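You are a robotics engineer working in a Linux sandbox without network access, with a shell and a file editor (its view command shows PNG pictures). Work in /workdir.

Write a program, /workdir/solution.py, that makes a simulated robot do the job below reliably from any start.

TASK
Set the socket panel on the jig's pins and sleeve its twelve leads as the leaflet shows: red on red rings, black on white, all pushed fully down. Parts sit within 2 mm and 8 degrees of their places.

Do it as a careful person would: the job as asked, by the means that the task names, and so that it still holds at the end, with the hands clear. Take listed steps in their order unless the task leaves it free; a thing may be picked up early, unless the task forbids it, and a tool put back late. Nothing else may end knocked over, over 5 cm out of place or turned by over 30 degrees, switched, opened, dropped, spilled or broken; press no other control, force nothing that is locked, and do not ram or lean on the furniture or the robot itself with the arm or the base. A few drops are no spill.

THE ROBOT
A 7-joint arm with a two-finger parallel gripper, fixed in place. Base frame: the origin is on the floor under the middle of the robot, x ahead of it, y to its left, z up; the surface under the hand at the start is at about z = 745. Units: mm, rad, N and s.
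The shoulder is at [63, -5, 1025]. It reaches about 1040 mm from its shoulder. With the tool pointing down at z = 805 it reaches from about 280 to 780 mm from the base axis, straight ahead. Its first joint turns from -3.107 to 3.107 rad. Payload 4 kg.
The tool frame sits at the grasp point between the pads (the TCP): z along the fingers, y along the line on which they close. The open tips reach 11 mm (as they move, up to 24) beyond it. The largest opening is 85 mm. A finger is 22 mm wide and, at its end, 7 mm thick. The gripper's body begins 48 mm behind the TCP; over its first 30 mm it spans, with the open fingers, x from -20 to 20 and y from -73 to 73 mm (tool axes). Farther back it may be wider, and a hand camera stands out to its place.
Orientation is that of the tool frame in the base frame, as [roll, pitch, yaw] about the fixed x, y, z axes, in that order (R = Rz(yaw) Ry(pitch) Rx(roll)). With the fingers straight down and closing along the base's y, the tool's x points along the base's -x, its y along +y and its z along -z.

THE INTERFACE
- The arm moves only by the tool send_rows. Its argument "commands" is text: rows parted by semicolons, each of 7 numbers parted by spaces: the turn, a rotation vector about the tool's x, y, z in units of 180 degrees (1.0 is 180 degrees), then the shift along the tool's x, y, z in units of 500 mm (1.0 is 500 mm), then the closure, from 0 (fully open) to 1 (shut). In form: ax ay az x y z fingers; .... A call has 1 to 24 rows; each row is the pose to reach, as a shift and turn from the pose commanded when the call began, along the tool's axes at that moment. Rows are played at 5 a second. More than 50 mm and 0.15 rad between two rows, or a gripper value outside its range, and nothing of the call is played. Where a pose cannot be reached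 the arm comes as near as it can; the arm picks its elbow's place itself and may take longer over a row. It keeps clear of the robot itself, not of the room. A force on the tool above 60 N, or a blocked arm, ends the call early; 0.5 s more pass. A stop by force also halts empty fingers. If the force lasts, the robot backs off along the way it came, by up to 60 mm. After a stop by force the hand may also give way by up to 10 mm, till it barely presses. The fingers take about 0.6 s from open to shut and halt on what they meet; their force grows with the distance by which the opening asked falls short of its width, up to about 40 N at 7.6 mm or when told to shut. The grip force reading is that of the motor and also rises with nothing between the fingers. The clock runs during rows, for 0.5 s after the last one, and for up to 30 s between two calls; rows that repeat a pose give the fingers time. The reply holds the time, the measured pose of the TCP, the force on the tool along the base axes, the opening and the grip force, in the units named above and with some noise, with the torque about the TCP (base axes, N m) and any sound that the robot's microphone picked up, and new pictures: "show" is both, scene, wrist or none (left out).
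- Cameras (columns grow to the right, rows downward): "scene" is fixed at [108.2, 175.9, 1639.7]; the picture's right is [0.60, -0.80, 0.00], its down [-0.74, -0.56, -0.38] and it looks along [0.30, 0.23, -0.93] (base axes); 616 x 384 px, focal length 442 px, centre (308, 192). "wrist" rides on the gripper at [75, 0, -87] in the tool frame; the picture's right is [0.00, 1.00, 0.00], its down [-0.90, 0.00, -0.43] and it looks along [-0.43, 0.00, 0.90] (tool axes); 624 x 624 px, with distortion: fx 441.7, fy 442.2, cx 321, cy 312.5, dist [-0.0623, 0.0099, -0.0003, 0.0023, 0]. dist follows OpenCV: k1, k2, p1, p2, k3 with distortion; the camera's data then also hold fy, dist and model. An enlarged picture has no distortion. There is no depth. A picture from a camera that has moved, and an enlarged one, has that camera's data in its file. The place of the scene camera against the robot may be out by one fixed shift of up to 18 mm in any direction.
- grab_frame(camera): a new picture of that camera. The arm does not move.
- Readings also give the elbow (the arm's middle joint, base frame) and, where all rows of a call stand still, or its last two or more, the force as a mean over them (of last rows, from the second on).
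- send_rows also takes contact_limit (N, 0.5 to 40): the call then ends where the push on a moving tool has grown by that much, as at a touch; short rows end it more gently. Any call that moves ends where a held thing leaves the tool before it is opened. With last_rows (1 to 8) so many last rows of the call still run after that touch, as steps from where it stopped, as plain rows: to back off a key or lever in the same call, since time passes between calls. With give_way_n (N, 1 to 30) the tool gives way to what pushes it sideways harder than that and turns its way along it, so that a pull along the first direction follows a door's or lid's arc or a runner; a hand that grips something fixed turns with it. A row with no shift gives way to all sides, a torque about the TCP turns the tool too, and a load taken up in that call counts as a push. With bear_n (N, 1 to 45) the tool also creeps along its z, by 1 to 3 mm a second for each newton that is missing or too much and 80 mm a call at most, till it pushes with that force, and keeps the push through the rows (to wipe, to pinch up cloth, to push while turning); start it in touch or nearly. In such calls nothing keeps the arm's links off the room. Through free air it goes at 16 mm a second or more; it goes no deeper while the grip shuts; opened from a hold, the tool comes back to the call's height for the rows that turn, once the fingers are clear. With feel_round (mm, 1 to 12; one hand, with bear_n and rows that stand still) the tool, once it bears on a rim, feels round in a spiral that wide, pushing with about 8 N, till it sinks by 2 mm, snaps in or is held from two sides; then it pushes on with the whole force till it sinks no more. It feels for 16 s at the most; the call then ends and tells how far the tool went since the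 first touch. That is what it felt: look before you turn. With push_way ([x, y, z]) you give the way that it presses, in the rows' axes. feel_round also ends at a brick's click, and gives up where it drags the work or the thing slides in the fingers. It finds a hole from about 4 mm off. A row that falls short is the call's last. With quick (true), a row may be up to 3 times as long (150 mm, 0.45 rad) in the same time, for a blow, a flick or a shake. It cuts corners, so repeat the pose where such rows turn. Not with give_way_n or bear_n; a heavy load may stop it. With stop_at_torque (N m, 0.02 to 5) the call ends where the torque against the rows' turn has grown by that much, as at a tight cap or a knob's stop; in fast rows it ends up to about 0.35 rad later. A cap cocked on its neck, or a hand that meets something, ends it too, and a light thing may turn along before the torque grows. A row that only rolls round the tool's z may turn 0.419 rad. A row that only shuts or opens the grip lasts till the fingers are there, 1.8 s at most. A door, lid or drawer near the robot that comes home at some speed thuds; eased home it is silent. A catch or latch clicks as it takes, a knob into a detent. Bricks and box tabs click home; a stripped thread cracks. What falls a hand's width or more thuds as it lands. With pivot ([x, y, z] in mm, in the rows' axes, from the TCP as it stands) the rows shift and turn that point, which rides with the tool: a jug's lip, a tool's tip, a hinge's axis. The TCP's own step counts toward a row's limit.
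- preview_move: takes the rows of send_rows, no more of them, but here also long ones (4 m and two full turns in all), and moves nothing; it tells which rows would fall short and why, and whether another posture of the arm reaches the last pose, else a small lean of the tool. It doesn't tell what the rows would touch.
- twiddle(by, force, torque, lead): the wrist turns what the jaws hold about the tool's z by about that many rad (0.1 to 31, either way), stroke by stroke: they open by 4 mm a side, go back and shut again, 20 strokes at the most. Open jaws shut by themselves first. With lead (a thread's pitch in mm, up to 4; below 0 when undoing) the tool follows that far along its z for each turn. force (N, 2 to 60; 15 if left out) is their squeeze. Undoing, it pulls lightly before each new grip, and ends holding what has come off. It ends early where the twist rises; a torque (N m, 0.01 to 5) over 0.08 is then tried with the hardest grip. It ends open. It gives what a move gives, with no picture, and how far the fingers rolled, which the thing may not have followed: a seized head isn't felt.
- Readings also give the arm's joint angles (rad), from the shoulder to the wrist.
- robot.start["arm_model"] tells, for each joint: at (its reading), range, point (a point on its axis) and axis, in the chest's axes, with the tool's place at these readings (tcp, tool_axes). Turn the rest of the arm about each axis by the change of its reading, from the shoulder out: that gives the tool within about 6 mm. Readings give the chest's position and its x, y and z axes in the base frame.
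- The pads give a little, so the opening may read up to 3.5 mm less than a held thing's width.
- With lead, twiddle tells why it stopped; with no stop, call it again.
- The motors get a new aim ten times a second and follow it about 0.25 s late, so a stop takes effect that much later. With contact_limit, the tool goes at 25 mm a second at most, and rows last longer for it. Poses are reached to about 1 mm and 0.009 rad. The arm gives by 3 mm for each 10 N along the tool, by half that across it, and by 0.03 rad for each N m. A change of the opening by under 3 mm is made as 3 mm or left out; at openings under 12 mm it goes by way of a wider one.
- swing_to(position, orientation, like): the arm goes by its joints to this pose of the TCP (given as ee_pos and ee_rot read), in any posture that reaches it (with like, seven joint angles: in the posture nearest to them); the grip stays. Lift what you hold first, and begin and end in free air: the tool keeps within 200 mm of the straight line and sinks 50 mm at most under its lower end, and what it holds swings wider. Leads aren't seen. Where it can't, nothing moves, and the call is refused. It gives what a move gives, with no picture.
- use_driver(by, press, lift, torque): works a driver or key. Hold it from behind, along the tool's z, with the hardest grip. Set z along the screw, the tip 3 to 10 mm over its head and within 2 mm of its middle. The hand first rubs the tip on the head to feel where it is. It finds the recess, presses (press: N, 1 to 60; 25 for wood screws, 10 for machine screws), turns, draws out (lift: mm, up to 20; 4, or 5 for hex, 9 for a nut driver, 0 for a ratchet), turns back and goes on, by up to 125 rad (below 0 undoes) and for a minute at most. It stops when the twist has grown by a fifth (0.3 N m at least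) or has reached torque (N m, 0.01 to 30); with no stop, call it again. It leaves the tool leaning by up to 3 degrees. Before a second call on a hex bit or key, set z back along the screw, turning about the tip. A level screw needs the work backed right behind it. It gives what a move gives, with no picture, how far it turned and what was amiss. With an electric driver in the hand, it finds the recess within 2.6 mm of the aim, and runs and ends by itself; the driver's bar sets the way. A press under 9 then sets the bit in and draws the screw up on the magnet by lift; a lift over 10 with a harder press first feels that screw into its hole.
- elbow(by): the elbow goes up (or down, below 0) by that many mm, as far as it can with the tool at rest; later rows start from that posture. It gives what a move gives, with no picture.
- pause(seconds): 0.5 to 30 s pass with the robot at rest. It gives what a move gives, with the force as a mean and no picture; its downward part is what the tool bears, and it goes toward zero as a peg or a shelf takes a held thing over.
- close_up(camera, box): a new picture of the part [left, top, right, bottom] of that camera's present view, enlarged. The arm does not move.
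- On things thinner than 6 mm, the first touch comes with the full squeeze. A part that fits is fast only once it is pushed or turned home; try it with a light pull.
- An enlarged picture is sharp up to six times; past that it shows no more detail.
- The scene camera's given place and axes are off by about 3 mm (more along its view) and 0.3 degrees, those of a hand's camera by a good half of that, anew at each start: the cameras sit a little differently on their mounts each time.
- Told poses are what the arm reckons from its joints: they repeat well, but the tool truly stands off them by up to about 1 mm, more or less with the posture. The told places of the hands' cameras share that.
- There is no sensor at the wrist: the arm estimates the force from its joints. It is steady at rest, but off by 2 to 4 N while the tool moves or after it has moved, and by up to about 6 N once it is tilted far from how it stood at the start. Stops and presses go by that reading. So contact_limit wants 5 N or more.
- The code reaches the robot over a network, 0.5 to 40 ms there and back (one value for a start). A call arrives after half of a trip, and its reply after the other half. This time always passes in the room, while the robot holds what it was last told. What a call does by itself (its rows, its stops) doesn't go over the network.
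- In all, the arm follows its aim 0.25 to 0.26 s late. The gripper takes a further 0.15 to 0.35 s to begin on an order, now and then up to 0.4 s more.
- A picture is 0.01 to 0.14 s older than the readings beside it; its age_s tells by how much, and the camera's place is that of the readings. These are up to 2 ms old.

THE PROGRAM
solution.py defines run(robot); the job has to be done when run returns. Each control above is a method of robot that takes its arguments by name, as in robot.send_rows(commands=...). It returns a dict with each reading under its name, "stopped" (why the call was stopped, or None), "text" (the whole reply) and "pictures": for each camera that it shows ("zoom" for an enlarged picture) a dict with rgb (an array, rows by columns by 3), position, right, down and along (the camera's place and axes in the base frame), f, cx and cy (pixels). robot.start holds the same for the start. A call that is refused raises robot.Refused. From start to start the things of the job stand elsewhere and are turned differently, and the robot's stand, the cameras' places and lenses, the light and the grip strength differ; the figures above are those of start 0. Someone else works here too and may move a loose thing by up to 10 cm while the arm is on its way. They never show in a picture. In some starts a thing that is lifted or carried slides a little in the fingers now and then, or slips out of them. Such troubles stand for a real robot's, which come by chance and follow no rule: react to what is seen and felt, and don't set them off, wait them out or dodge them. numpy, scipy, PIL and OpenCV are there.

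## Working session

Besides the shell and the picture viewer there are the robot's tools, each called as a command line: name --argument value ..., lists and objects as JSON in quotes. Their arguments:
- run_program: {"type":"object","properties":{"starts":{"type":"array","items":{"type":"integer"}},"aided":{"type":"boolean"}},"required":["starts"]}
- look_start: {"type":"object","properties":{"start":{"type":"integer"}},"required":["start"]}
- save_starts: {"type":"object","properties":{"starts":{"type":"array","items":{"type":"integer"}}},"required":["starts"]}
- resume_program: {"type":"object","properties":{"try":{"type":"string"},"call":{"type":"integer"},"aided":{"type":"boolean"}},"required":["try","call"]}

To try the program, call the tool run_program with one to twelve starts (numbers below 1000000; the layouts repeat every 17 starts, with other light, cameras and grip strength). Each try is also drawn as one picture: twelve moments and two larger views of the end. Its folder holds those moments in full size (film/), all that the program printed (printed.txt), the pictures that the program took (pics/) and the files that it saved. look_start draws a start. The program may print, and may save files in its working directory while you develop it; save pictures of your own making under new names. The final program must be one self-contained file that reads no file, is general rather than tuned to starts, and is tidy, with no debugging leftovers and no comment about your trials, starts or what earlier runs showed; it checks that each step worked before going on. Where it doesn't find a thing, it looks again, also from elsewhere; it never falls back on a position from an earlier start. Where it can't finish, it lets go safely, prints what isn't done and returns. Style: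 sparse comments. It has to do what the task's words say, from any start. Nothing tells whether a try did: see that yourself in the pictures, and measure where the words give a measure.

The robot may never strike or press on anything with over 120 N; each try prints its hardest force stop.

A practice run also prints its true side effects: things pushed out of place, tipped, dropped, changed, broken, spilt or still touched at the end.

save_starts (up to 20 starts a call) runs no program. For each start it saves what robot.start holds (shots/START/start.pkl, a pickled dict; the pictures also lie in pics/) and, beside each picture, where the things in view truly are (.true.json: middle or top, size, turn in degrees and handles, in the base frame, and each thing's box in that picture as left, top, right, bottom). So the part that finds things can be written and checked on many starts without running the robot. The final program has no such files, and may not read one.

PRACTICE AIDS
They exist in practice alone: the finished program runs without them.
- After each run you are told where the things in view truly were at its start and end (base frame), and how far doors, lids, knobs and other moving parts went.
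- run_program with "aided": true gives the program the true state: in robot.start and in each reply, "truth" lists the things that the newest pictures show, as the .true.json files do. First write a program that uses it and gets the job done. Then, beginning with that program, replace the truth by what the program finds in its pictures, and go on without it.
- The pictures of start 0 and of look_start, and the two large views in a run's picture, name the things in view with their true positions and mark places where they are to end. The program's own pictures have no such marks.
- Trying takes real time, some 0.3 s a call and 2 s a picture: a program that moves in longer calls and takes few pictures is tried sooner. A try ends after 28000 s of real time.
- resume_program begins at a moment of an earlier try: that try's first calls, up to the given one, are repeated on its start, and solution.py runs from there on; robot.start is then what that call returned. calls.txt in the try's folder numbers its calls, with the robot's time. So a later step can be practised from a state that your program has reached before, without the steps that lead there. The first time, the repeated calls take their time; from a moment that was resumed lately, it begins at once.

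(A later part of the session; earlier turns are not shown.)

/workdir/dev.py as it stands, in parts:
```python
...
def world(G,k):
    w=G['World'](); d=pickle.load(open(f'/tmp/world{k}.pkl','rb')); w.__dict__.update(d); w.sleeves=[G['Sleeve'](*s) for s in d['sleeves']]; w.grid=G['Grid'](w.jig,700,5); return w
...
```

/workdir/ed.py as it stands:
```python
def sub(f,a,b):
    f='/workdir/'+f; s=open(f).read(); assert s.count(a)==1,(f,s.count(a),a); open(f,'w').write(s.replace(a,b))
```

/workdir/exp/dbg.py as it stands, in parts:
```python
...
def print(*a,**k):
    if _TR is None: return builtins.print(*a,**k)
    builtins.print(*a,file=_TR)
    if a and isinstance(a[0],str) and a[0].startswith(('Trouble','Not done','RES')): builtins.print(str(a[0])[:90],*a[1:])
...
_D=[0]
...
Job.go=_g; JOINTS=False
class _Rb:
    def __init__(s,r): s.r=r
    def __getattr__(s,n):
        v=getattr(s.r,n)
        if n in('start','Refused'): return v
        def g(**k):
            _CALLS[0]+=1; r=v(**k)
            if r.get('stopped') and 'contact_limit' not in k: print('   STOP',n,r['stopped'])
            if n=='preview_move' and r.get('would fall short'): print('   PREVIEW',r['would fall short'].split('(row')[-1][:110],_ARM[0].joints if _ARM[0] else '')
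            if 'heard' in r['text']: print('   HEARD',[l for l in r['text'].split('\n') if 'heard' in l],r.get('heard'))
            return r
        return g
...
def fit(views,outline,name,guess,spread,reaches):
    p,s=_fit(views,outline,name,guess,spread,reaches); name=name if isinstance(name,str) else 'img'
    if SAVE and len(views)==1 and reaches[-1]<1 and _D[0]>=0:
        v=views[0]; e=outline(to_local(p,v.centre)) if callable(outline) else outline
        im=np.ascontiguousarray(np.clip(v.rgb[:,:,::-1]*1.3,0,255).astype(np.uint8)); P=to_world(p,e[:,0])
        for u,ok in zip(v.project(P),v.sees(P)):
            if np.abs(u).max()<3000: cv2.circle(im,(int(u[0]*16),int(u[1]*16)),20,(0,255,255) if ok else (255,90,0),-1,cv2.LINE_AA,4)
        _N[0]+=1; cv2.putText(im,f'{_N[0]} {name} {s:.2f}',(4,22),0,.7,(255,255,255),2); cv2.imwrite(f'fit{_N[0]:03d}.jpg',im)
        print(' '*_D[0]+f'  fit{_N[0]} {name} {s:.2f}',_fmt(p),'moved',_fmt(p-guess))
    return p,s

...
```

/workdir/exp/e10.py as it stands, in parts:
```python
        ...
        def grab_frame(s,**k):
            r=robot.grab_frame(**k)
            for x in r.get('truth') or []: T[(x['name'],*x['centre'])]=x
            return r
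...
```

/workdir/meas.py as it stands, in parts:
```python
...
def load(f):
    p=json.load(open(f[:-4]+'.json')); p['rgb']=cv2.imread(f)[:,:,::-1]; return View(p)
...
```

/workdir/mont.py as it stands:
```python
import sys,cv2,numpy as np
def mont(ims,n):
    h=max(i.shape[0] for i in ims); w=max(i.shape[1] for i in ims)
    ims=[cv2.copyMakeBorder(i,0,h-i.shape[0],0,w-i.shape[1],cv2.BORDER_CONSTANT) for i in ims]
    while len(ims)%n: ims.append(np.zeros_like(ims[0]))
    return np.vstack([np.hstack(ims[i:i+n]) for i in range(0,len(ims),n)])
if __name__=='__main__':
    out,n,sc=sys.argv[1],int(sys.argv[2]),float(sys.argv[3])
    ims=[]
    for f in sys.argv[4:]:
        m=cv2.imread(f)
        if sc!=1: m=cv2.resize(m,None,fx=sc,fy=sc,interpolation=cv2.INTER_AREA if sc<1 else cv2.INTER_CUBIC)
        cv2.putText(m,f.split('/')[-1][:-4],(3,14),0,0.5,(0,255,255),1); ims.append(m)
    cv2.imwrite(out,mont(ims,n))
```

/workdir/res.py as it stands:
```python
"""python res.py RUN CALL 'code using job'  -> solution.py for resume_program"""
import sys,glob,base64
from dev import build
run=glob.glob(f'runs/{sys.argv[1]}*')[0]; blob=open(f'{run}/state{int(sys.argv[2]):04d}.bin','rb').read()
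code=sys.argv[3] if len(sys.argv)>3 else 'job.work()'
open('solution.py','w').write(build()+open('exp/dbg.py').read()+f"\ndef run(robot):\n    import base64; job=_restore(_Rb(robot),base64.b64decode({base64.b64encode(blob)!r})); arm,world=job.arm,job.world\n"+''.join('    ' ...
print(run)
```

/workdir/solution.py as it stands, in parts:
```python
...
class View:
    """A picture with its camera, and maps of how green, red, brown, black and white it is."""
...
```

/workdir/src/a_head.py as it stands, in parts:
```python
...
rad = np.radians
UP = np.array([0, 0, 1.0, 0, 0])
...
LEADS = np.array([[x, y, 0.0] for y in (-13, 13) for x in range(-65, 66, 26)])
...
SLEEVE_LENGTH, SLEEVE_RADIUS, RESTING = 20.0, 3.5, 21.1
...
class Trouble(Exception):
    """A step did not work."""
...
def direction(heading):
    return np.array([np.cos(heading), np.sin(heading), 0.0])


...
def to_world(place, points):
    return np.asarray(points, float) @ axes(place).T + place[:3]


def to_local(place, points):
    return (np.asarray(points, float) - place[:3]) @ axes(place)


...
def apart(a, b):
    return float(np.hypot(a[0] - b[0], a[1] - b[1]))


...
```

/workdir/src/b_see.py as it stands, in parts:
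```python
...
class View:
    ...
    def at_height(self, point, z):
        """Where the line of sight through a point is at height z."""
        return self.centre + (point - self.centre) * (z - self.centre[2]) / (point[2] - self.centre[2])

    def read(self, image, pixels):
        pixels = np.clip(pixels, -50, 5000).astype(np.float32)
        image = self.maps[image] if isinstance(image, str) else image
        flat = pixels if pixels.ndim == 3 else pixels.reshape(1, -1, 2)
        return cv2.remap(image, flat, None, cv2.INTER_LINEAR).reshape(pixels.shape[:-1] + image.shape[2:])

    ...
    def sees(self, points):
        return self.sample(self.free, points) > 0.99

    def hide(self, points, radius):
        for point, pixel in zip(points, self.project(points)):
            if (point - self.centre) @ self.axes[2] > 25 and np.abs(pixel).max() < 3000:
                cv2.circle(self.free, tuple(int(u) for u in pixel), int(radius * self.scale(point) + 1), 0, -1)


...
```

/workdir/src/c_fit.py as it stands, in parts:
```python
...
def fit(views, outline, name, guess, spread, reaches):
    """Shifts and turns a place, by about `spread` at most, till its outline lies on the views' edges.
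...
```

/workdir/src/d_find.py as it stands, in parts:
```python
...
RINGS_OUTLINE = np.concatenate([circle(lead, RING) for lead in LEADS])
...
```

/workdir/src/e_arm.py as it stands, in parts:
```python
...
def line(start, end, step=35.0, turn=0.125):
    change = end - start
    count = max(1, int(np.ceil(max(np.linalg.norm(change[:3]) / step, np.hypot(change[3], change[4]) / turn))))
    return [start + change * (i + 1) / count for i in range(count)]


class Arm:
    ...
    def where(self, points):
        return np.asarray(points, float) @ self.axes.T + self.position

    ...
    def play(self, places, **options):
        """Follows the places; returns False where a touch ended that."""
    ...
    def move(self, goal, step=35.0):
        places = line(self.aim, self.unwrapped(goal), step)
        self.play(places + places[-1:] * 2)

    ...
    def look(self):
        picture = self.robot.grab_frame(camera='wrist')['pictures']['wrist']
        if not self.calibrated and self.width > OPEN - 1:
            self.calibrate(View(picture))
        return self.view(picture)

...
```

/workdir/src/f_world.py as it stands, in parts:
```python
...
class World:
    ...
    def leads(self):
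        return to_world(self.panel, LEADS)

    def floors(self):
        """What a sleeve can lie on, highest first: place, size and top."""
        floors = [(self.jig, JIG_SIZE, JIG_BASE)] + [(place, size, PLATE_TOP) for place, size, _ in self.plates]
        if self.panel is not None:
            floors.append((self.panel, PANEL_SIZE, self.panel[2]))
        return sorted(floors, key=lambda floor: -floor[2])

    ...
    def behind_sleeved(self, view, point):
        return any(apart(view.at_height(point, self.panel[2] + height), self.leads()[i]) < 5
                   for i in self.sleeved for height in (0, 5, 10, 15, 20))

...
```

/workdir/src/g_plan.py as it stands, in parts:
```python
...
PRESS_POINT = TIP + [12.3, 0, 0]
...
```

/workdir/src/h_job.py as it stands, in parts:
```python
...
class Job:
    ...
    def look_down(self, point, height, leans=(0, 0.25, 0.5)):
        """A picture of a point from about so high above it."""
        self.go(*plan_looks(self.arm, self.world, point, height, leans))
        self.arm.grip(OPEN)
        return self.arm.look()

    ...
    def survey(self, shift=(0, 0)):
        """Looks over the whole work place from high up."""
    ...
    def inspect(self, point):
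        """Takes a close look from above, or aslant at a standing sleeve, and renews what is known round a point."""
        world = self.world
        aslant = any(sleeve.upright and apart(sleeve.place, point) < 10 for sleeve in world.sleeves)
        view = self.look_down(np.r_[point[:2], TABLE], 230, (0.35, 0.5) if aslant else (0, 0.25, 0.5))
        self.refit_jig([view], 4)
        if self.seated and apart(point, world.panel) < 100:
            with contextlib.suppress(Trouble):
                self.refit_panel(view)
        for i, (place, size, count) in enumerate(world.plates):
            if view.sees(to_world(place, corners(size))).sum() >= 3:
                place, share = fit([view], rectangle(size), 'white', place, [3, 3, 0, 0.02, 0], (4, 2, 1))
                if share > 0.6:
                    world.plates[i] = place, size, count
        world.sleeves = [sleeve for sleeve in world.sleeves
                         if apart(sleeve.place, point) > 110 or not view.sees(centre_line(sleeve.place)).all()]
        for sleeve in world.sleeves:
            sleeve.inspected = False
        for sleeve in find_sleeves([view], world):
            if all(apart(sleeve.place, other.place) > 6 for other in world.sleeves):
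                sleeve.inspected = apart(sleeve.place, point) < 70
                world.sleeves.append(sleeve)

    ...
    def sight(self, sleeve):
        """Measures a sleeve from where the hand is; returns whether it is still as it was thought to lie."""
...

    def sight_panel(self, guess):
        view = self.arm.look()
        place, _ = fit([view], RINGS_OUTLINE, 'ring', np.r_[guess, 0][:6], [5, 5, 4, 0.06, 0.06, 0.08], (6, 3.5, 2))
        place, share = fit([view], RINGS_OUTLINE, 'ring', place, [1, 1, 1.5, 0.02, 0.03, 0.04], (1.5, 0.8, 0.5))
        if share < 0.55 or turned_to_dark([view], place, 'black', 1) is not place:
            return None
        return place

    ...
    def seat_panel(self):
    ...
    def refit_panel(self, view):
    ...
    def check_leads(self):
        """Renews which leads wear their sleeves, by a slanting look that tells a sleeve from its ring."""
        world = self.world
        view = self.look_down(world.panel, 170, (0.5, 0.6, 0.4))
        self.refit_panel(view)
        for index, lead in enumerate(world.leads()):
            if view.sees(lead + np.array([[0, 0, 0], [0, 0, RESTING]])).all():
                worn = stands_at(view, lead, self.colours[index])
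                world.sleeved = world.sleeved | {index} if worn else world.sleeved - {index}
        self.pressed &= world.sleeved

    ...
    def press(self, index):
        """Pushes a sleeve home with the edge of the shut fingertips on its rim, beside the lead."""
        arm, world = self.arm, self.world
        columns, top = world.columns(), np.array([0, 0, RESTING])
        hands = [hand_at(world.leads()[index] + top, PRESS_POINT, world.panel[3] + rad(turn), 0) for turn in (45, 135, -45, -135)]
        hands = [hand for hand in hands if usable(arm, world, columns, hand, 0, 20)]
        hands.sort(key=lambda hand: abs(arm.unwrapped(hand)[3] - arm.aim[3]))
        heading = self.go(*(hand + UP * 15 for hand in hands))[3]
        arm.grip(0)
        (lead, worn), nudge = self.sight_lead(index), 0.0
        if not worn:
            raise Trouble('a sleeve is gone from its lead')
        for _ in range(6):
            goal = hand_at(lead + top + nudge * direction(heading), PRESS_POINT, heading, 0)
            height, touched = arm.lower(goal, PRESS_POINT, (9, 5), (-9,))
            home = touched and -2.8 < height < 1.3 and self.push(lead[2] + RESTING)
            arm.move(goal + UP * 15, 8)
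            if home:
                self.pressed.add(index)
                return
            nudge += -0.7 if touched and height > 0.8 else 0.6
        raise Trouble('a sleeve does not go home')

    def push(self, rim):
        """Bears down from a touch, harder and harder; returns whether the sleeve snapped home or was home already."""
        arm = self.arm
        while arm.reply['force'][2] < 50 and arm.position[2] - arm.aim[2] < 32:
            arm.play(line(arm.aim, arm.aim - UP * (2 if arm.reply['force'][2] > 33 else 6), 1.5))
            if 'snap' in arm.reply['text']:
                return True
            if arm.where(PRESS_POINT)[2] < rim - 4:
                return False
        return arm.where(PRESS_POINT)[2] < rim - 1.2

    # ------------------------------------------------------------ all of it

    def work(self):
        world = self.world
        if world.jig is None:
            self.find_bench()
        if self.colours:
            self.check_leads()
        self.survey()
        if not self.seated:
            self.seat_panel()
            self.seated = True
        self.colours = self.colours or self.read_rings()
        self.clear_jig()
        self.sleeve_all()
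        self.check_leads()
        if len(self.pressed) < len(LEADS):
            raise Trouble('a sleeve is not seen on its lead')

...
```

View /workdir/exp/m.png

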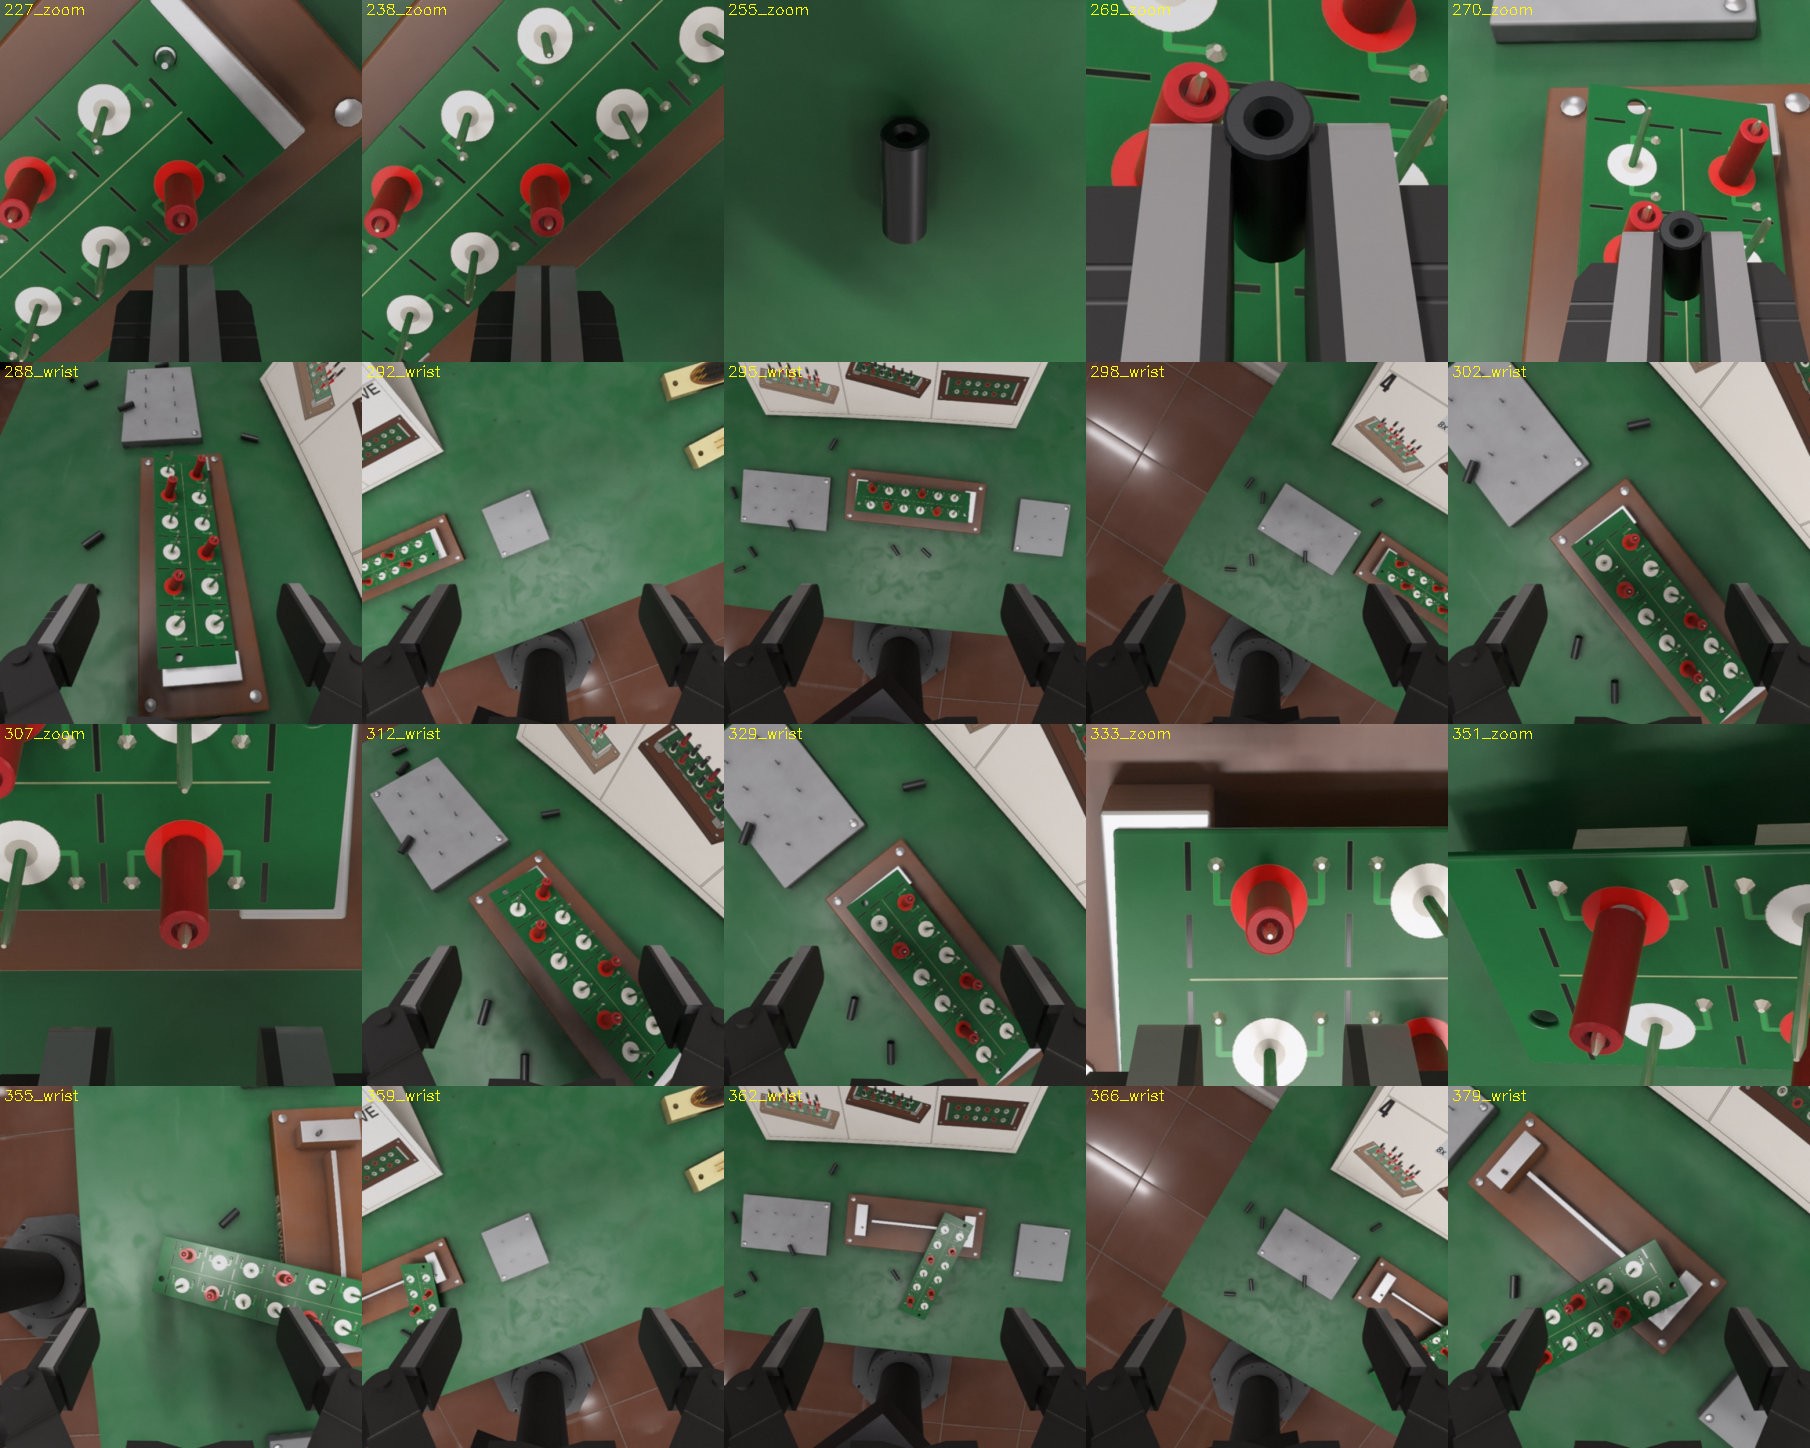

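```bash
cd /workdir; sed -n '178,232p' runs/071_start429/calls.txt | awk '{printf "%s:%s:%s  ",$1,$2,substr($4,1,5)}'; echo; p=runs/071_start429/pics; python mont.py exp/m.png 3 0.9 $p/200_zoom.png $p/205_zoom.png $p/215_zoom.png $p/227_zoom.png $p/238_zoom.png $p/270_zoom.png; for n in 205 215 227 238 255 270; do cut -c1-160 $p/${n}_zoom.json; echo; done; cat src/*.py exp/dbg.py > solution.py
```

```text
178:270.3:send_  179:271.6:send_  180:273.0:send_  181:274.9:send_  182:275.0:previ  183:276.5:send_  184:276.5:close  185:277.9:send_  186:279.0:send_  187:281.0:send_  188:282.3:send_  189:283.6:send_  190:284.9:send_  191:286.3:send_  192:288.2:send_  193:288.2:previ  194:289.9:send_  195:289.9:close  196:291.1:send_  197:292.2:send_  198:294.4:send_  199:295.7:send_  200:297.0:send_  201:298.4:send_  202:300.3:send_  203:300.3:previ  204:301.8:send_  205:301.8:close  206:303.0:send_  207:304.1:send_  208:306.4:send_  209:307.7:send_  210:309.0:send_  211:310.3:send_  212:311.7:send_  213:313.0:send_  214:315.1:send_  215:315.2:previ  216:320.1:send_  217:325.2:send_  218:326.3:send_  219:327.8:send_  220:327.8:close  221:330.4:send_  222:331.7:send_  223:333.4:send_  224:334.8:send_  225:336.6:send_  226:337.7:send_  227:339.4:send_  228:341.2:send_  229:341.4:previ  230:346.4:send_  231:351.3:send_  232:352.8:send_  
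{"position": [325.1, 465.6, 921.1], "right": [-0.0051, 1.0, -0.0003], "down": [0.902, 0.0048, 0.4319], "along": [0.4319, 0.002, -0.902], "f": 1081.6, "cx": 307.

{"position": [380.7, 410.4, 920.7], "right": [-0.0067, 1.0, 0.0017], "down": [0.9027, 0.0053, 0.4302], "along": [0.4302, 0.0044, -0.9027], "f": 1081.6, "cx": 30

{"position": [324.6, 501.9, 920.7], "right": [-0.0071, 1.0, 0.0015], "down": [0.9027, 0.0058, 0.4302], "along": [0.4301, 0.0044, -0.9027], "f": 1082.0, "cx": 31

{"position": [378.2, 446.7, 923.3], "right": [0.0253, 0.9997, -0.0006], "down": [0.9034, -0.0227, 0.4281], "along": [0.428, -0.0114, -0.9037], "f": 1081.6, "cx"

{"position": [256.0, 619.9, 870.9], "right": [-0.9936, -0.1126, 0.0021], "down": [-0.062, 0.5623, 0.8246], "along": [-0.0941, 0.8192, -0.5657], "f": 1843.4, "cx

{"position": [450.3, 416.2, 941.8], "right": [0.7187, 0.6953, 0.0007], "down": [0.5741, -0.5928, -0.5648], "along": [-0.3924, 0.4063, -0.8252], "f": 1312.9, "cx
```

View /workdir/exp/m.png

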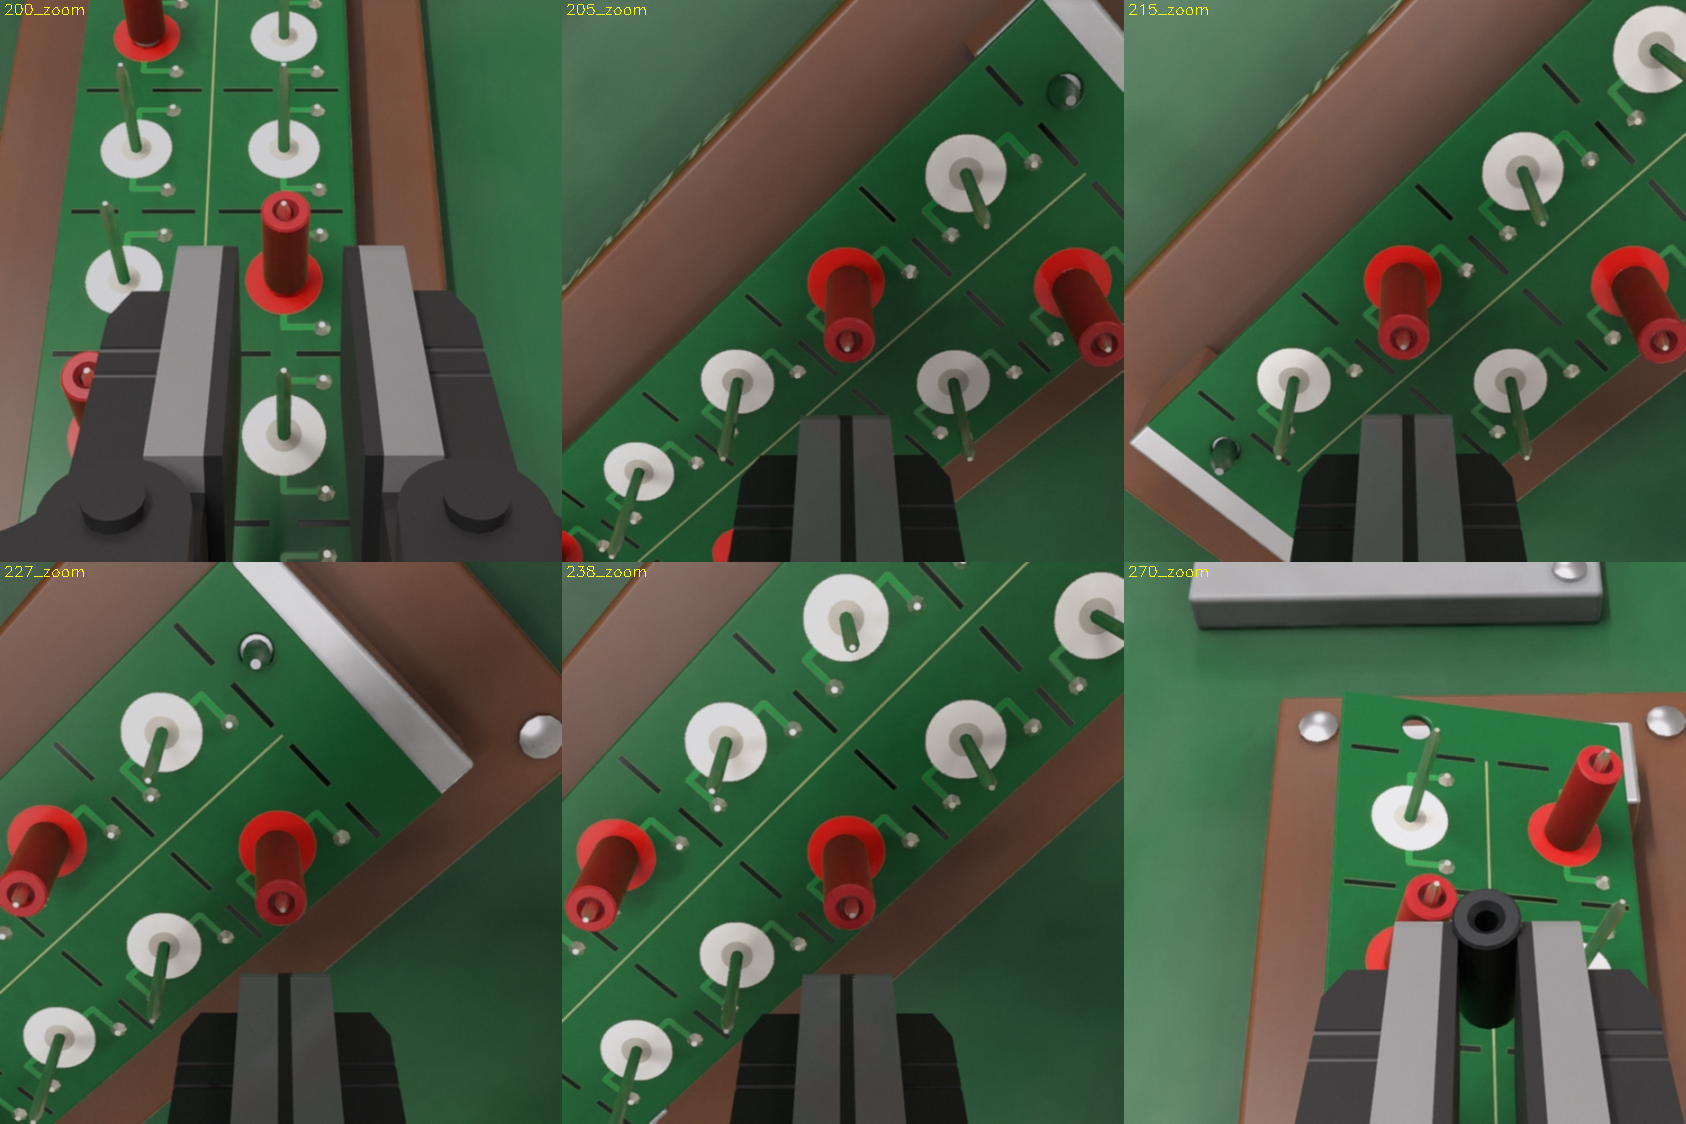

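run_program --starts '[429]'

```text
start 429: the program ran to its end; ended at 828 s after 551 calls; force stops 0; side effects: none; picture: runs/072_start429/film.png
truly, at the start (base frame, mm): twelve-up socket panel middle [450.0, 243.0, 763.0], turned -46.0 degrees; long black sleeve middle [109.0, 552.0, 749.0], turned 39.0 degrees; long black sleeve middle [243.0, 736.0, 749.0], turned 6.0 degrees; long black sleeve middle [191.0, 658.0, 748.0], turned -18.0 degrees; long black sleeve middle [348.0, 404.0, 749.0], turned 174.0 degrees; long black sleeve middle [175.0, 688.0, 749.0], turned -51.0 degrees; long black sleeve middle [149.0, 559.0, 749.0], turned -8.0 degrees; long black sleeve middle [239.0, 547.0, 759.0], turned -98.0 degrees; long black sleeve middle [379.0, 608.0, 749.0], turned 110.0 degrees; long red sleeve middle [372.0, 373.0, 749.0], turned 45.0 degrees; long red sleeve middle [457.0, 523.0, 749.0], turned 21.0 degrees; long red sleeve middle [411.0, 554.0, 748.0], turned -126.0 degrees
truly, at the end (base frame, mm): twelve-up socket panel middle [426.0, 447.0, 779.0], turned -45.0 degrees; long black sleeve middle [407.0, 484.0, 783.0], turned -45.0 degrees; long black sleeve middle [371.0, 484.0, 783.0], turned -47.0 degrees; long black sleeve middle [481.0, 411.0, 783.0], turned 53.0 degrees; long black sleeve middle [426.0, 466.0, 783.0], turned -44.0 degrees; long black sleeve middle [426.0, 429.0, 783.0], turned -48.0 degrees; long black sleeve middle [407.0, 447.0, 783.0], turned -42.0 degrees; long black sleeve middle [462.0, 392.0, 783.0], turned -57.0 degrees; long black sleeve middle [462.0, 429.0, 783.0], turned -50.0 degrees; long red sleeve middle [444.0, 411.0, 783.0], turned -51.0 degrees; long red sleeve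 middle [444.0, 447.0, 783.0], turned -22.0 degrees; long red sleeve middle [389.0, 503.0, 783.0], turned -148.0 degrees; long red sleeve middle [389.0, 466.0, 783.0], turned -44.0 degrees; leaflet middle [542.0, 650.0, 878.0], turned -42.0 degrees
```

```bash
cd /workdir; python - <<'E'
from meas import *
np.set_printoptions(precision=3)
g=np.array([426,447,772.7,rad(-45),0,0])
for run,names in (('071_start429',['046_wrist','083_zoom','093_zoom','144_zoom','153_zoom','191_zoom','200_zoom','205_zoom','215_zoom','227_zoom','238_zoom','270_zoom','288_wrist','295_wrist','302_wrist']),):
  p=g.copy()
  for n in names:
    v=load(f'runs/{run}/pics/{n}.png')
    best=[]
    for roll in (0,0.15,-0.15,0.3,-0.3):
      for dz in (0,4):
        q=p+[0,0,dz,0,0,0]; q[5]=roll
        bare=copy.copy(v); bare.free=v.free.copy()
        if int(n[:3])>=200:
            for lead in LEADS[[1,4,6,9]]: bare.hide(to_world(q,lead+np.arange(2,RESTING,2)[:,None]*[0,0,1]),SLEEVE_RADIUS+1)
        q,_=fit([bare],RINGS_OUTLINE,'ring',q,[4,4,4,0.05,0.05,0.1],(5,3.5,2))
        q,s=fit([bare],RINGS_OUTLINE,'ring',q,[1,1,2,0.02,0.03,0.05],(1.5,0.8,0.5)); best.append((s,q))
    s,q=max(best,key=lambda b:b[0]); print(n,round(s,2),to_local(g,q[:3]).round(1),(q-g)[3:])
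E
grep -n "press\b" -A9 runs/072_start429/trace.txt | sed -n 1,45p | cut -c1-170
```

```text
046_wrist 0.96 [-0.7 -1.   3.2] [-0.003 -0.002  0.005]
083_zoom 0.65 [0.8 0.5 2.4] [0.004 0.001 0.001]
093_zoom 0.74 [0.7 0.6 2.4] [0.003 0.001 0.001]
144_zoom 0.54 [0.9 0.9 2.4] [0.001 0.002 0.003]
153_zoom 0.68 [0.8 0.8 2.6] [0.003 0.001 0.002]
191_zoom 0.68 [0.8 0.5 2.2] [0.002 0.    0.002]
200_zoom 0.87 [0.8 0.7 2.2] [0.002 0.001 0.002]
205_zoom 0.8 [-2.   0.4  3.4] [ 0.003  0.    -0.   ]
215_zoom 0.82 [-1.7 -0.3  3.3] [0.003 0.    0.   ]
227_zoom 0.96 [-1.5 -2.9  7.1] [-0.031  0.044  0.001]
238_zoom 0.97 [-1.4 -2.6  6.9] [-0.022  0.044  0.   ]
270_zoom 0.35 [-1.5 -1.8  4.5] [-0.006 -0.079 -0.276]
288_wrist 0.98 [-2.7 -1.7  8.1] [ 0.003  0.001 -0.22 ]
295_wrist 0.99 [-4.5 -2.8  9. ] [ 0.004 -0.004 -0.216]
302_wrist 0.98 [-3.7 -2.1  8.9] [ 0.002 -0.    -0.22 ]
104:[258s #171] press 1
105-   fit40 ring 0.98 [425.85, 447.71, 772.89, 5.5, 0.0] moved [-0.03, 0.0, 0.07, 0.0, 0.0]
106- lower -> h 0.22 True off -0.22 0.30 w 0.0
107- [269s #178] push 793.99
108-   HEARD ['heard: snap'] snap
109-   push -> True w 0.0
110:[275s #182] press 4
111-   fit41 ring 0.98 [425.76, 447.41, 773.09, 5.5, 0.0] moved [-0.07, -0.02, 0.2, -0.0, 0.0]
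112- lower -> h -0.17 True off -0.70 -0.87 w 0.0
113- [281s #188] push 794.19
114-   HEARD ['heard: snap'] snap
115-   push -> True w 0.0
116:[288s #193] press 6
117-   fit42 ring 0.98 [425.61, 447.6, 772.93, 5.5, 0.0] moved [0.06, -0.04, -0.16, -0.0, 0.0]
118- lower -> h 0.21 True off 0.01 -0.62 w 0.0
119- [294s #199] push 794.03
120-   HEARD ['heard: snap'] snap
121-   push -> True w 0.0
122:[299s #202] press 9
123-   fit43 ring 0.98 [425.4, 447.15, 773.01, 5.5, 0.0] moved [-0.03, 0.0, 0.08, 0.0, 0.0]
124- lower -> h -0.09 True off -1.01 -0.06 w 0.0
125- [305s #208] push 794.11
126-   HEARD ['heard: snap'] snap
127-   push -> True w 0.0
128-[312s #213] take_sleeve black[242.8, 737.1, 748.5, 1.7] G(turn180 t-30 a6.5 s0 o16.0 m4.5)
129- [324s #218] sight black[242.8, 737.1, 748.5, 1.7]
130-    fit44 black 0.94 [243.28, 736.72, 748.5, 1.68, 0.0] moved [-0.0, -0.02, 0.0, 0.0, 0.0]
131-   sight -> [243.28, 736.72, 748.5, 1.68, 0.0] w 16.0
--
270:[707s #454] press 0
271-   fit103 ring 1.00 [425.97, 447.61, 772.99, 5.5, 0.0] moved [-0.09, 0.21, 0.49, -0.0, 0.0]
272- lower -> h 0.10 True off -0.36 0.05 w 0.0
273- [718s #461] push 794.09
274-   HEARD ['heard: snap'] snap
275-   push -> True w 0.0
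276:[725s #466] press 2
277-   fit104 ring 0.99 [425.76, 447.87, 772.87, 5.5, 0.0] moved [0.01, -0.04, -0.12, 0.0, 0.0]
278- lower -> h 0.05 True off 0.16 -0.13 w 0.0
279- [731s #472] push 793.97
280-   HEARD ['heard: snap'] snap
281-   push -> True w 0.0
282:[737s #476] press 3
283-   fit105 ring 0.99 [425.71, 447.4, 772.76, 5.5, 0.0] moved [0.0, -0.04, -0.11, 0.0, 0.0]
284- lower -> h 0.36 True off -0.52 -0.53 w 0.0
285- [742s #482] push 793.86
```

```bash
cd /workdir; cat > exp/probe.py <<'E'

def run(robot):
    def show(tag,r):
        pic=robot.grab_frame(camera='wrist')['pictures']['wrist']; v=View(pic)
        g=np.array([426,447,775.7,rad(-45),0,0])
        q,_=fit([v],RINGS_OUTLINE,'ring',g,[4,4,4,0.05,0.05,0.1],(5,3.5,2)); q,s=fit([v],RINGS_OUTLINE,'ring',q,[1,1,2,0.02,0.03,0.05],(1.5,0.8,0.5))
        print(tag,r['ee_pos'],r['ee_rot'],r['force'],r.get('heard'),round(s,2),to_local(g,q[:3]).round(1),(q-g)[3:].round(3))
        robot.close_up(camera='wrist',box=[230,250,410,430])
    show('start',robot.start)
    for i in range(STEPS):
        show(i,robot.send_rows(commands='0 0 0 0 0 -0.008 1'))
E
(cat src/*.py; echo "STEPS=8"; cat exp/probe.py) > solution.py
```

```text
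(no output)
```

resume_program --try "071_start429" --call 191

```text
start 429: the program ran to its end; ended at 293 s after 26 calls; force stops 0; side effects: none; picture: runs/073_start429/film.png
truly, at the start (base frame, mm): twelve-up socket panel middle [450.0, 243.0, 763.0], turned -46.0 degrees; long black sleeve middle [109.0, 552.0, 749.0], turned 39.0 degrees; long black sleeve middle [243.0, 736.0, 749.0], turned 6.0 degrees; long black sleeve middle [191.0, 658.0, 748.0], turned -18.0 degrees; long black sleeve middle [348.0, 404.0, 749.0], turned 174.0 degrees; long black sleeve middle [175.0, 688.0, 749.0], turned -51.0 degrees; long black sleeve middle [149.0, 559.0, 749.0], turned -8.0 degrees; long black sleeve middle [239.0, 547.0, 759.0], turned -98.0 degrees; long black sleeve middle [379.0, 608.0, 749.0], turned 110.0 degrees; long red sleeve middle [372.0, 373.0, 749.0], turned 45.0 degrees; long red sleeve middle [457.0, 523.0, 749.0], turned 21.0 degrees; long red sleeve middle [411.0, 554.0, 748.0], turned -126.0 degrees
truly, at the end (base frame, mm): twelve-up socket panel middle [423.0, 445.0, 782.0], turned -47.0 degrees; long black sleeve middle [109.0, 552.0, 749.0], turned 39.0 degrees; long black sleeve middle [243.0, 736.0, 749.0], turned 6.0 degrees; long black sleeve middle [191.0, 658.0, 748.0], turned -18.0 degrees; long black sleeve middle [348.0, 404.0, 749.0], turned 174.0 degrees; long black sleeve middle [175.0, 688.0, 749.0], turned -51.0 degrees; long black sleeve middle [149.0, 559.0, 749.0], turned -8.0 degrees; long black sleeve middle [239.0, 547.0, 759.0], turned -98.0 degrees; long black sleeve middle [379.0, 608.0, 749.0], turned 110.0 degrees; long red sleeve middle [440.0, 408.0, 788.0], turned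 -41.0 degrees; long red sleeve middle [441.0, 444.0, 788.0], turned -50.0 degrees; long red sleeve middle [388.0, 501.0, 785.0], turned -142.0 degrees; long red sleeve middle [387.0, 465.0, 785.0], turned -46.0 degrees; leaflet middle [542.0, 650.0, 878.0], turned -42.0 degrees
start [458.1, 409.7, 796.4] [3.142, 0.005, 3.14] [4.3, -1.7, 4.8] snap 0.78 [-1.9 -0.5  0.3] [ 0.002  0.    -0.   ]
0 [458.0, 409.7, 796.5] [3.142, 0.005, 3.14] [5.7, 0.0, -1.5] None 0.78 [-1.8 -0.6  0.3] [ 0.002  0.    -0.   ]
1 [457.9, 409.7, 801.2] [3.142, 0.005, 3.14] [4.0, 0.5, -1.0] None 0.78 [-1.7 -0.5  0.5] [0.002 0.004 0.   ]
2 [457.5, 409.5, 805.1] [3.142, 0.005, 3.14] [5.6, -0.4, -1.2] None 0.8 [-1.8 -0.6  2.2] [0.002 0.009 0.051]
3 [456.8, 409.8, 809.5] [3.142, 0.004, 3.141] [4.6, -0.5, -0.9] None 0.8 [-1.9 -1.1  5. ] [-0.004  0.031  0.091]
4 [455.4, 411.0, 814.1] [3.14, 0.0, -3.14] [1.0, 0.3, -0.8] None 0.83 [-1.5 -3.2  4.1] [-0.03   0.044 -0.   ]
5 [455.6, 410.6, 817.4] [3.14, 0.0, -3.142] [1.1, -0.2, -0.7] None 0.83 [-1.5 -3.3  4.2] [-0.03   0.043 -0.   ]
6 [455.2, 410.3, 822.3] [3.14, 0.0, -3.142] [2.2, -0.6, -0.6] None 0.85 [-1.5 -3.2  4.2] [-0.03   0.044 -0.001]
7 [455.8, 411.1, 826.2] [3.14, 0.002, -3.142] [1.4, -1.2, -1.2] None 0.86 [-1.6 -3.2  4.1] [-0.03   0.044 -0.001]
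```

```bash
cd /workdir; python - <<'E'
import glob,re,ast,numpy as np
for f in sorted(glob.glob('runs/05[01]_*/trace.txt')+glob.glob('runs/063_*/trace.txt')+glob.glob('runs/069_*/trace.txt')+glob.glob('runs/072_*/trace.txt')):
    on=False; P=[]; jig=None; S=[]
    for l in open(f):
        if 'read_rings' in l: on=True
        g=re.match(r'\s*fit\d+ (\w+) ([\d.]+) (\[.*?\]) moved',l)
        if g:
            p=ast.literal_eval(g.group(3))
            if on and g.group(1)=='ring' and len(p)==5: P.append(p); S.append(float(g.group(2)))
            if not on and g.group(1)=='white' and float(g.group(2))>0.6 and p[2]==770: jig=p
    P=np.array(P); d=np.abs(np.diff(P,axis=0)).max(axis=0)
    print(f[5:17],len(P),'z',(P[:,2].min()-772.7).round(1),(P[:,2].max()-772.7).round(1),'xy',np.hypot(*(P[:,:2]-jig[:2]).T).max().round(1) if jig else None,'h',np.ptp(P[:,3]).round(2),'step',d[:4].round(2),'share',min(S))
E
```

```text
050_start109 37 z -0.4 0.6 xy 1.0 h 0.01 step [0.92 0.72 0.5  0.01] share 0.94
050_start111 37 z -0.6 0.0 xy 1.0 h 0.01 step [0.67 1.08 0.38 0.01] share 0.93
050_start114 39 z -0.2 0.5 xy 0.8 h 0.0 step [0.51 1.18 0.44 0.  ] share 0.94
050_start231 38 z -0.8 0.9 xy 1.1 h 0.0 step [0.63 0.89 0.98 0.  ] share 0.89
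050_start236 37 z -0.0 2.1 xy 1.1 h 0.01 step [1.5  0.69 1.91 0.01] share 0.91
050_start244 37 z -0.4 0.7 xy 1.4 h 0.0 step [0.88 0.77 0.81 0.  ] share 0.88
051_start306 37 z -0.6 0.9 xy 1.4 h 0.01 step [0.86 0.66 0.97 0.01] share 0.93
051_start307 37 z -1.6 0.0 xy 2.8 h 0.02 step [1.55 1.98 1.25 0.01] share 0.9
051_start308 37 z -0.3 0.6 xy 1.5 h 0.01 step [0.75 0.56 0.74 0.01] share 0.93
051_start309 37 z -1.6 1.0 xy 2.0 h 0.01 step [0.85 0.78 2.24 0.01] share 0.94
051_start310 38 z -0.2 0.4 xy 1.1 h 0.01 step [0.55 0.76 0.44 0.01] share 0.94
051_start311 37 z -0.8 -0.1 xy 1.7 h 0.01 step [1.26 0.67 0.55 0.01] share 0.94
063_start312 39 z -0.7 0.3 xy 1.0 h 0.0 step [0.53 0.89 0.88 0.  ] share 0.91
063_start313 44 z -0.4 0.4 xy 1.5 h 0.01 step [0.72 0.61 0.5  0.01] share 0.95
063_start314 271 z -0.6 0.7 xy 0.9 h 0.01 step [0.6  0.62 0.89 0.01] share 0.94
063_start315 43 z 0.1 0.6 xy 1.2 h 0.01 step [0.74 1.12 0.41 0.01] share 0.91
063_start316 39 z -0.7 0.6 xy 1.0 h 0.01 step [0.78 0.81 0.83 0.01] share 0.9
063_start317 39 z 0.2 1.6 xy 2.1 h 0.01 step [0.6  0.88 1.07 0.01] share 0.9
069_start318 38 z 0.0 0.6 xy 0.8 h 0.01 step [0.5  0.41 0.62 0.01] share 0.93
069_start319 38 z -0.2 0.8 xy 1.5 h 0.01 step [0.99 0.66 0.68 0.01] share 0.94
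069_start320 39 z -0.7 0.3 xy 1.8 h 0.01 step [0.95 0.65 0.62 0.01] share 0.94
069_start321 38 z -0.4 0.2 xy 1.0 h 0.01 step [0.65 0.55 0.44 0.01] share 0.91
069_start322 39 z -0.3 1.2 xy 1.0 h 0.0 step [0.68 0.68 1.3  0.  ] share 0.93
069_start331 40 z -0.6 0.2 xy 1.2 h 0.0 step [0.82 0.6  0.52 0.  ] share 0.93
072_start429 38 z -0.2 0.4 xy 1.0 h 0.01 step [0.63 0.47 0.49 0.01] share 0.93
```

```bash
cd /workdir; python - <<'E'
from ed import sub
H='src/h_job.py'
sub(H,"""        if self.seated and apart(point, world.panel) < 100:
            with contextlib.suppress(Trouble):
                self.refit_panel(view)
""","""        if self.seated and apart(point, world.panel) < 100 and view.sees(world.leads()).mean() > 0.6:
            self.refit_panel(view)
""")
sub(H,"""    def sight_panel(self, guess):
        view = self.arm.look()
        place, _ = fit([view], RINGS_OUTLINE, 'ring', np.r_[guess, 0][:6], [5, 5, 4, 0.06, 0.06, 0.08], (6, 3.5, 2))
        place, share = fit([view], RINGS_OUTLINE, 'ring', place, [1, 1, 1.5, 0.02, 0.03, 0.04], (1.5, 0.8, 0.5))
""","""    def fit_rings(self, view, guess, spread, reaches):
        \"\"\"Fits the panel by as much of its rings as its sleeves leave in sight.\"\"\"
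        bare = copy.copy(view)
        bare.free = view.free.copy()
        bare.hide(self.world.cores(guess), SLEEVE_RADIUS + 1)
        return fit([bare], RINGS_OUTLINE, 'ring', guess, spread, reaches)

    def sight_panel(self, guess):
        view = self.arm.look()
        place, _ = self.fit_rings(view, np.r_[guess, 0][:6], [5, 5, 4, 0.06, 0.06, 0.08], (6, 3.5, 2))
        place, share = self.fit_rings(view, place, [1, 1, 1.5, 0.02, 0.03, 0.04], (1.5, 0.8, 0.5))
""")
sub(H,"""        world = self.world
        bare = copy.copy(view)
        bare.free = view.free.copy()
        for lead in world.leads()[list(world.sleeved)]:
            bare.hide(lead + np.arange(2, RESTING, 2)[:, None] * [0, 0, 1], SLEEVE_RADIUS + 1)
        place, _ = fit([bare], RINGS_OUTLINE, 'ring', np.r_[world.panel[:4], 0], [3, 3, 0, 0.003, 0], (4.5, 2.5))
        place, share = fit([bare], RINGS_OUTLINE, 'ring', place, [1, 1, 1, 0.005, 0], (1.5, 0.8, 0.5))
        if share < 0.4:
            raise Trouble('the rings are not seen where they were')
        world.panel = place
""","""        world = self.world
        place, _ = self.fit_rings(view, np.r_[world.panel[:4], 0], [3, 3, 0, 0.003, 0], (4.5, 2.5))
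        place, share = self.fit_rings(view, place, [1, 1, 1, 0.005, 0], (1.5, 0.8, 0.5))
        tipped, _ = self.fit_rings(view, np.r_[place, 0], [1, 1, 2, 0.02, 0.03, 0.05], (3, 1.5, 1))
        if share < 0.4 or abs(tipped[4]) > 0.027 or abs(tipped[5]) > 0.08 or apart(place, world.jig) > 7:
            raise Trouble('the panel is not seen level on its pins')
        world.panel = place
""")
sub(H,"""        view = self.look_down(world.panel, 170, (0.5, 0.6, 0.4))
        self.refit_panel(view)
""","""        view = self.look_down(world.panel, 170, (0.5, 0.6, 0.4))
        try:
            self.refit_panel(view)
        except Trouble:
            self.seated = False
            raise
""")
sub(H,"""            arm.move(goal + UP * 15, 8)
            if home:""","""            self.back_off(goal[2] + 15)
            if home:""")
sub(H,"""        return arm.where(PRESS_POINT)[2] < rim - 1.2
""","""        return arm.where(PRESS_POINT)[2] < rim - 1.2

    def back_off(self, height):
        \"\"\"Eases the push and draws back before rising, since fingers that rub on a sleeve or lead lift the panel.\"\"\"
        arm = self.arm
        eased = np.r_[arm.position, arm.aim[3:]] + UP * 0.8
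        clear = eased - np.r_[3 * direction(arm.aim[3]), 0, 0]
        above = np.r_[clear[:2], height, clear[3:]]
        arm.play(line(arm.aim, eased, 8) + [eased, clear, clear] + line(clear, above, 8) + [above] * 2)
""")
sub(H,"""        if self.colours:
            self.check_leads()
        self.survey()
        if not self.seated:
            self.seat_panel()
            self.seated = True
""","""        if self.seated and self.colours:
            self.check_leads()
        self.survey()
        if not self.seated:
            self.seat_panel()
            self.seated = True
            if self.colours:
                self.check_leads()
""")
W='src/f_world.py'
sub(W,"""    def floors(self):""","""    def cores(self, panel):
        \"\"\"Points along the sleeves that are on their leads, with the panel at a place.\"\"\"
        heights = np.arange(2, RESTING, 2)[:, None] * [0, 0, 1]
        return to_world(panel, (LEADS[list(self.sleeved), None] + heights).reshape(-1, 3))

    def floors(self):""")
sub(W,"""        return any(apart(view.at_height(point, self.panel[2] + height), self.leads()[i]) < 5
                   for i in self.sleeved for height in (0, 5, 10, 15, 20))""",
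"""        return self.panel is not None and any(apart(view.at_height(point, core[2]), core) < 5 for core in self.cores(self.panel))""")
E
python - <<'E'
s=open('/workdir/exp/dbg.py').read()
if 'TIPPED' not in s:
    s=s.replace("    if SAVE and len(views)==1","    if reaches==(3,1.5,1): print(' '*_D[0]+'  TIPPED %.3f %.3f %.2f'%(p[4],p[5],s))\n    if SAVE and len(views)==1")
    s=s.replace("class _Rb:","_bo=Job.back_off\ndef _b(self,h):\n    a=self.arm; print(' '*_D[0]+'  BACK tip %.1f side %.1f F'%(a.where(PRESS_POINT)[2]-self.world.panel[2],(a.position-a.aim[:3])@direction(a.aim[3])),a.reply['force']); _bo(self,h)\nJob.back_off=_b\nclass _Rb:")
    open('/workdir/exp/dbg.py','w').write(s)
E
cd /workdir; ls runs/072_start429/state01[89]*; python - <<'E'
import numpy as np
L=np.zeros((12,3)); h=np.arange(2,21.1,2)[:,None]*[0,0,1]
print((L[list(set()),None]+h).reshape(-1,3).shape,(L[list({1,2}),None]+h).reshape(-1,3).shape)
E
python res.py 072_start429 188 'arm.note(robot.start); world.sleeved={1,4,6,9}; job.pressed={1,4}
arm.aim=np.r_[455.5,410.6,792.3,np.pi,0]; arm.aim_axes=tool_axes(arm.aim)
job.back_off(832); job.press(6); job.press(9); job.check_leads(); builtins.print("RES",world.panel,job.pressed)'
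```

```text
runs/072_start429/state0182.bin
runs/072_start429/state0193.bin
(0, 3) (20, 3)Traceback (most recent call last):
  File "/workdir/res.py", line 4, in <module>
    run=glob.glob(f'runs/{sys.argv[1]}*')[0]; blob=open(f'{run}/state{int(sys.argv[2]):04d}.bin','rb').read()
                                                   ~~~~^^^^^^^^^^^^^^^^^^^^^^^^^^^^^^^^^^^^^^^^^^^^^^^
FileNotFoundError: [Errno 2] No such file or directory: 'runs/072_start429/state0188.bin'
```

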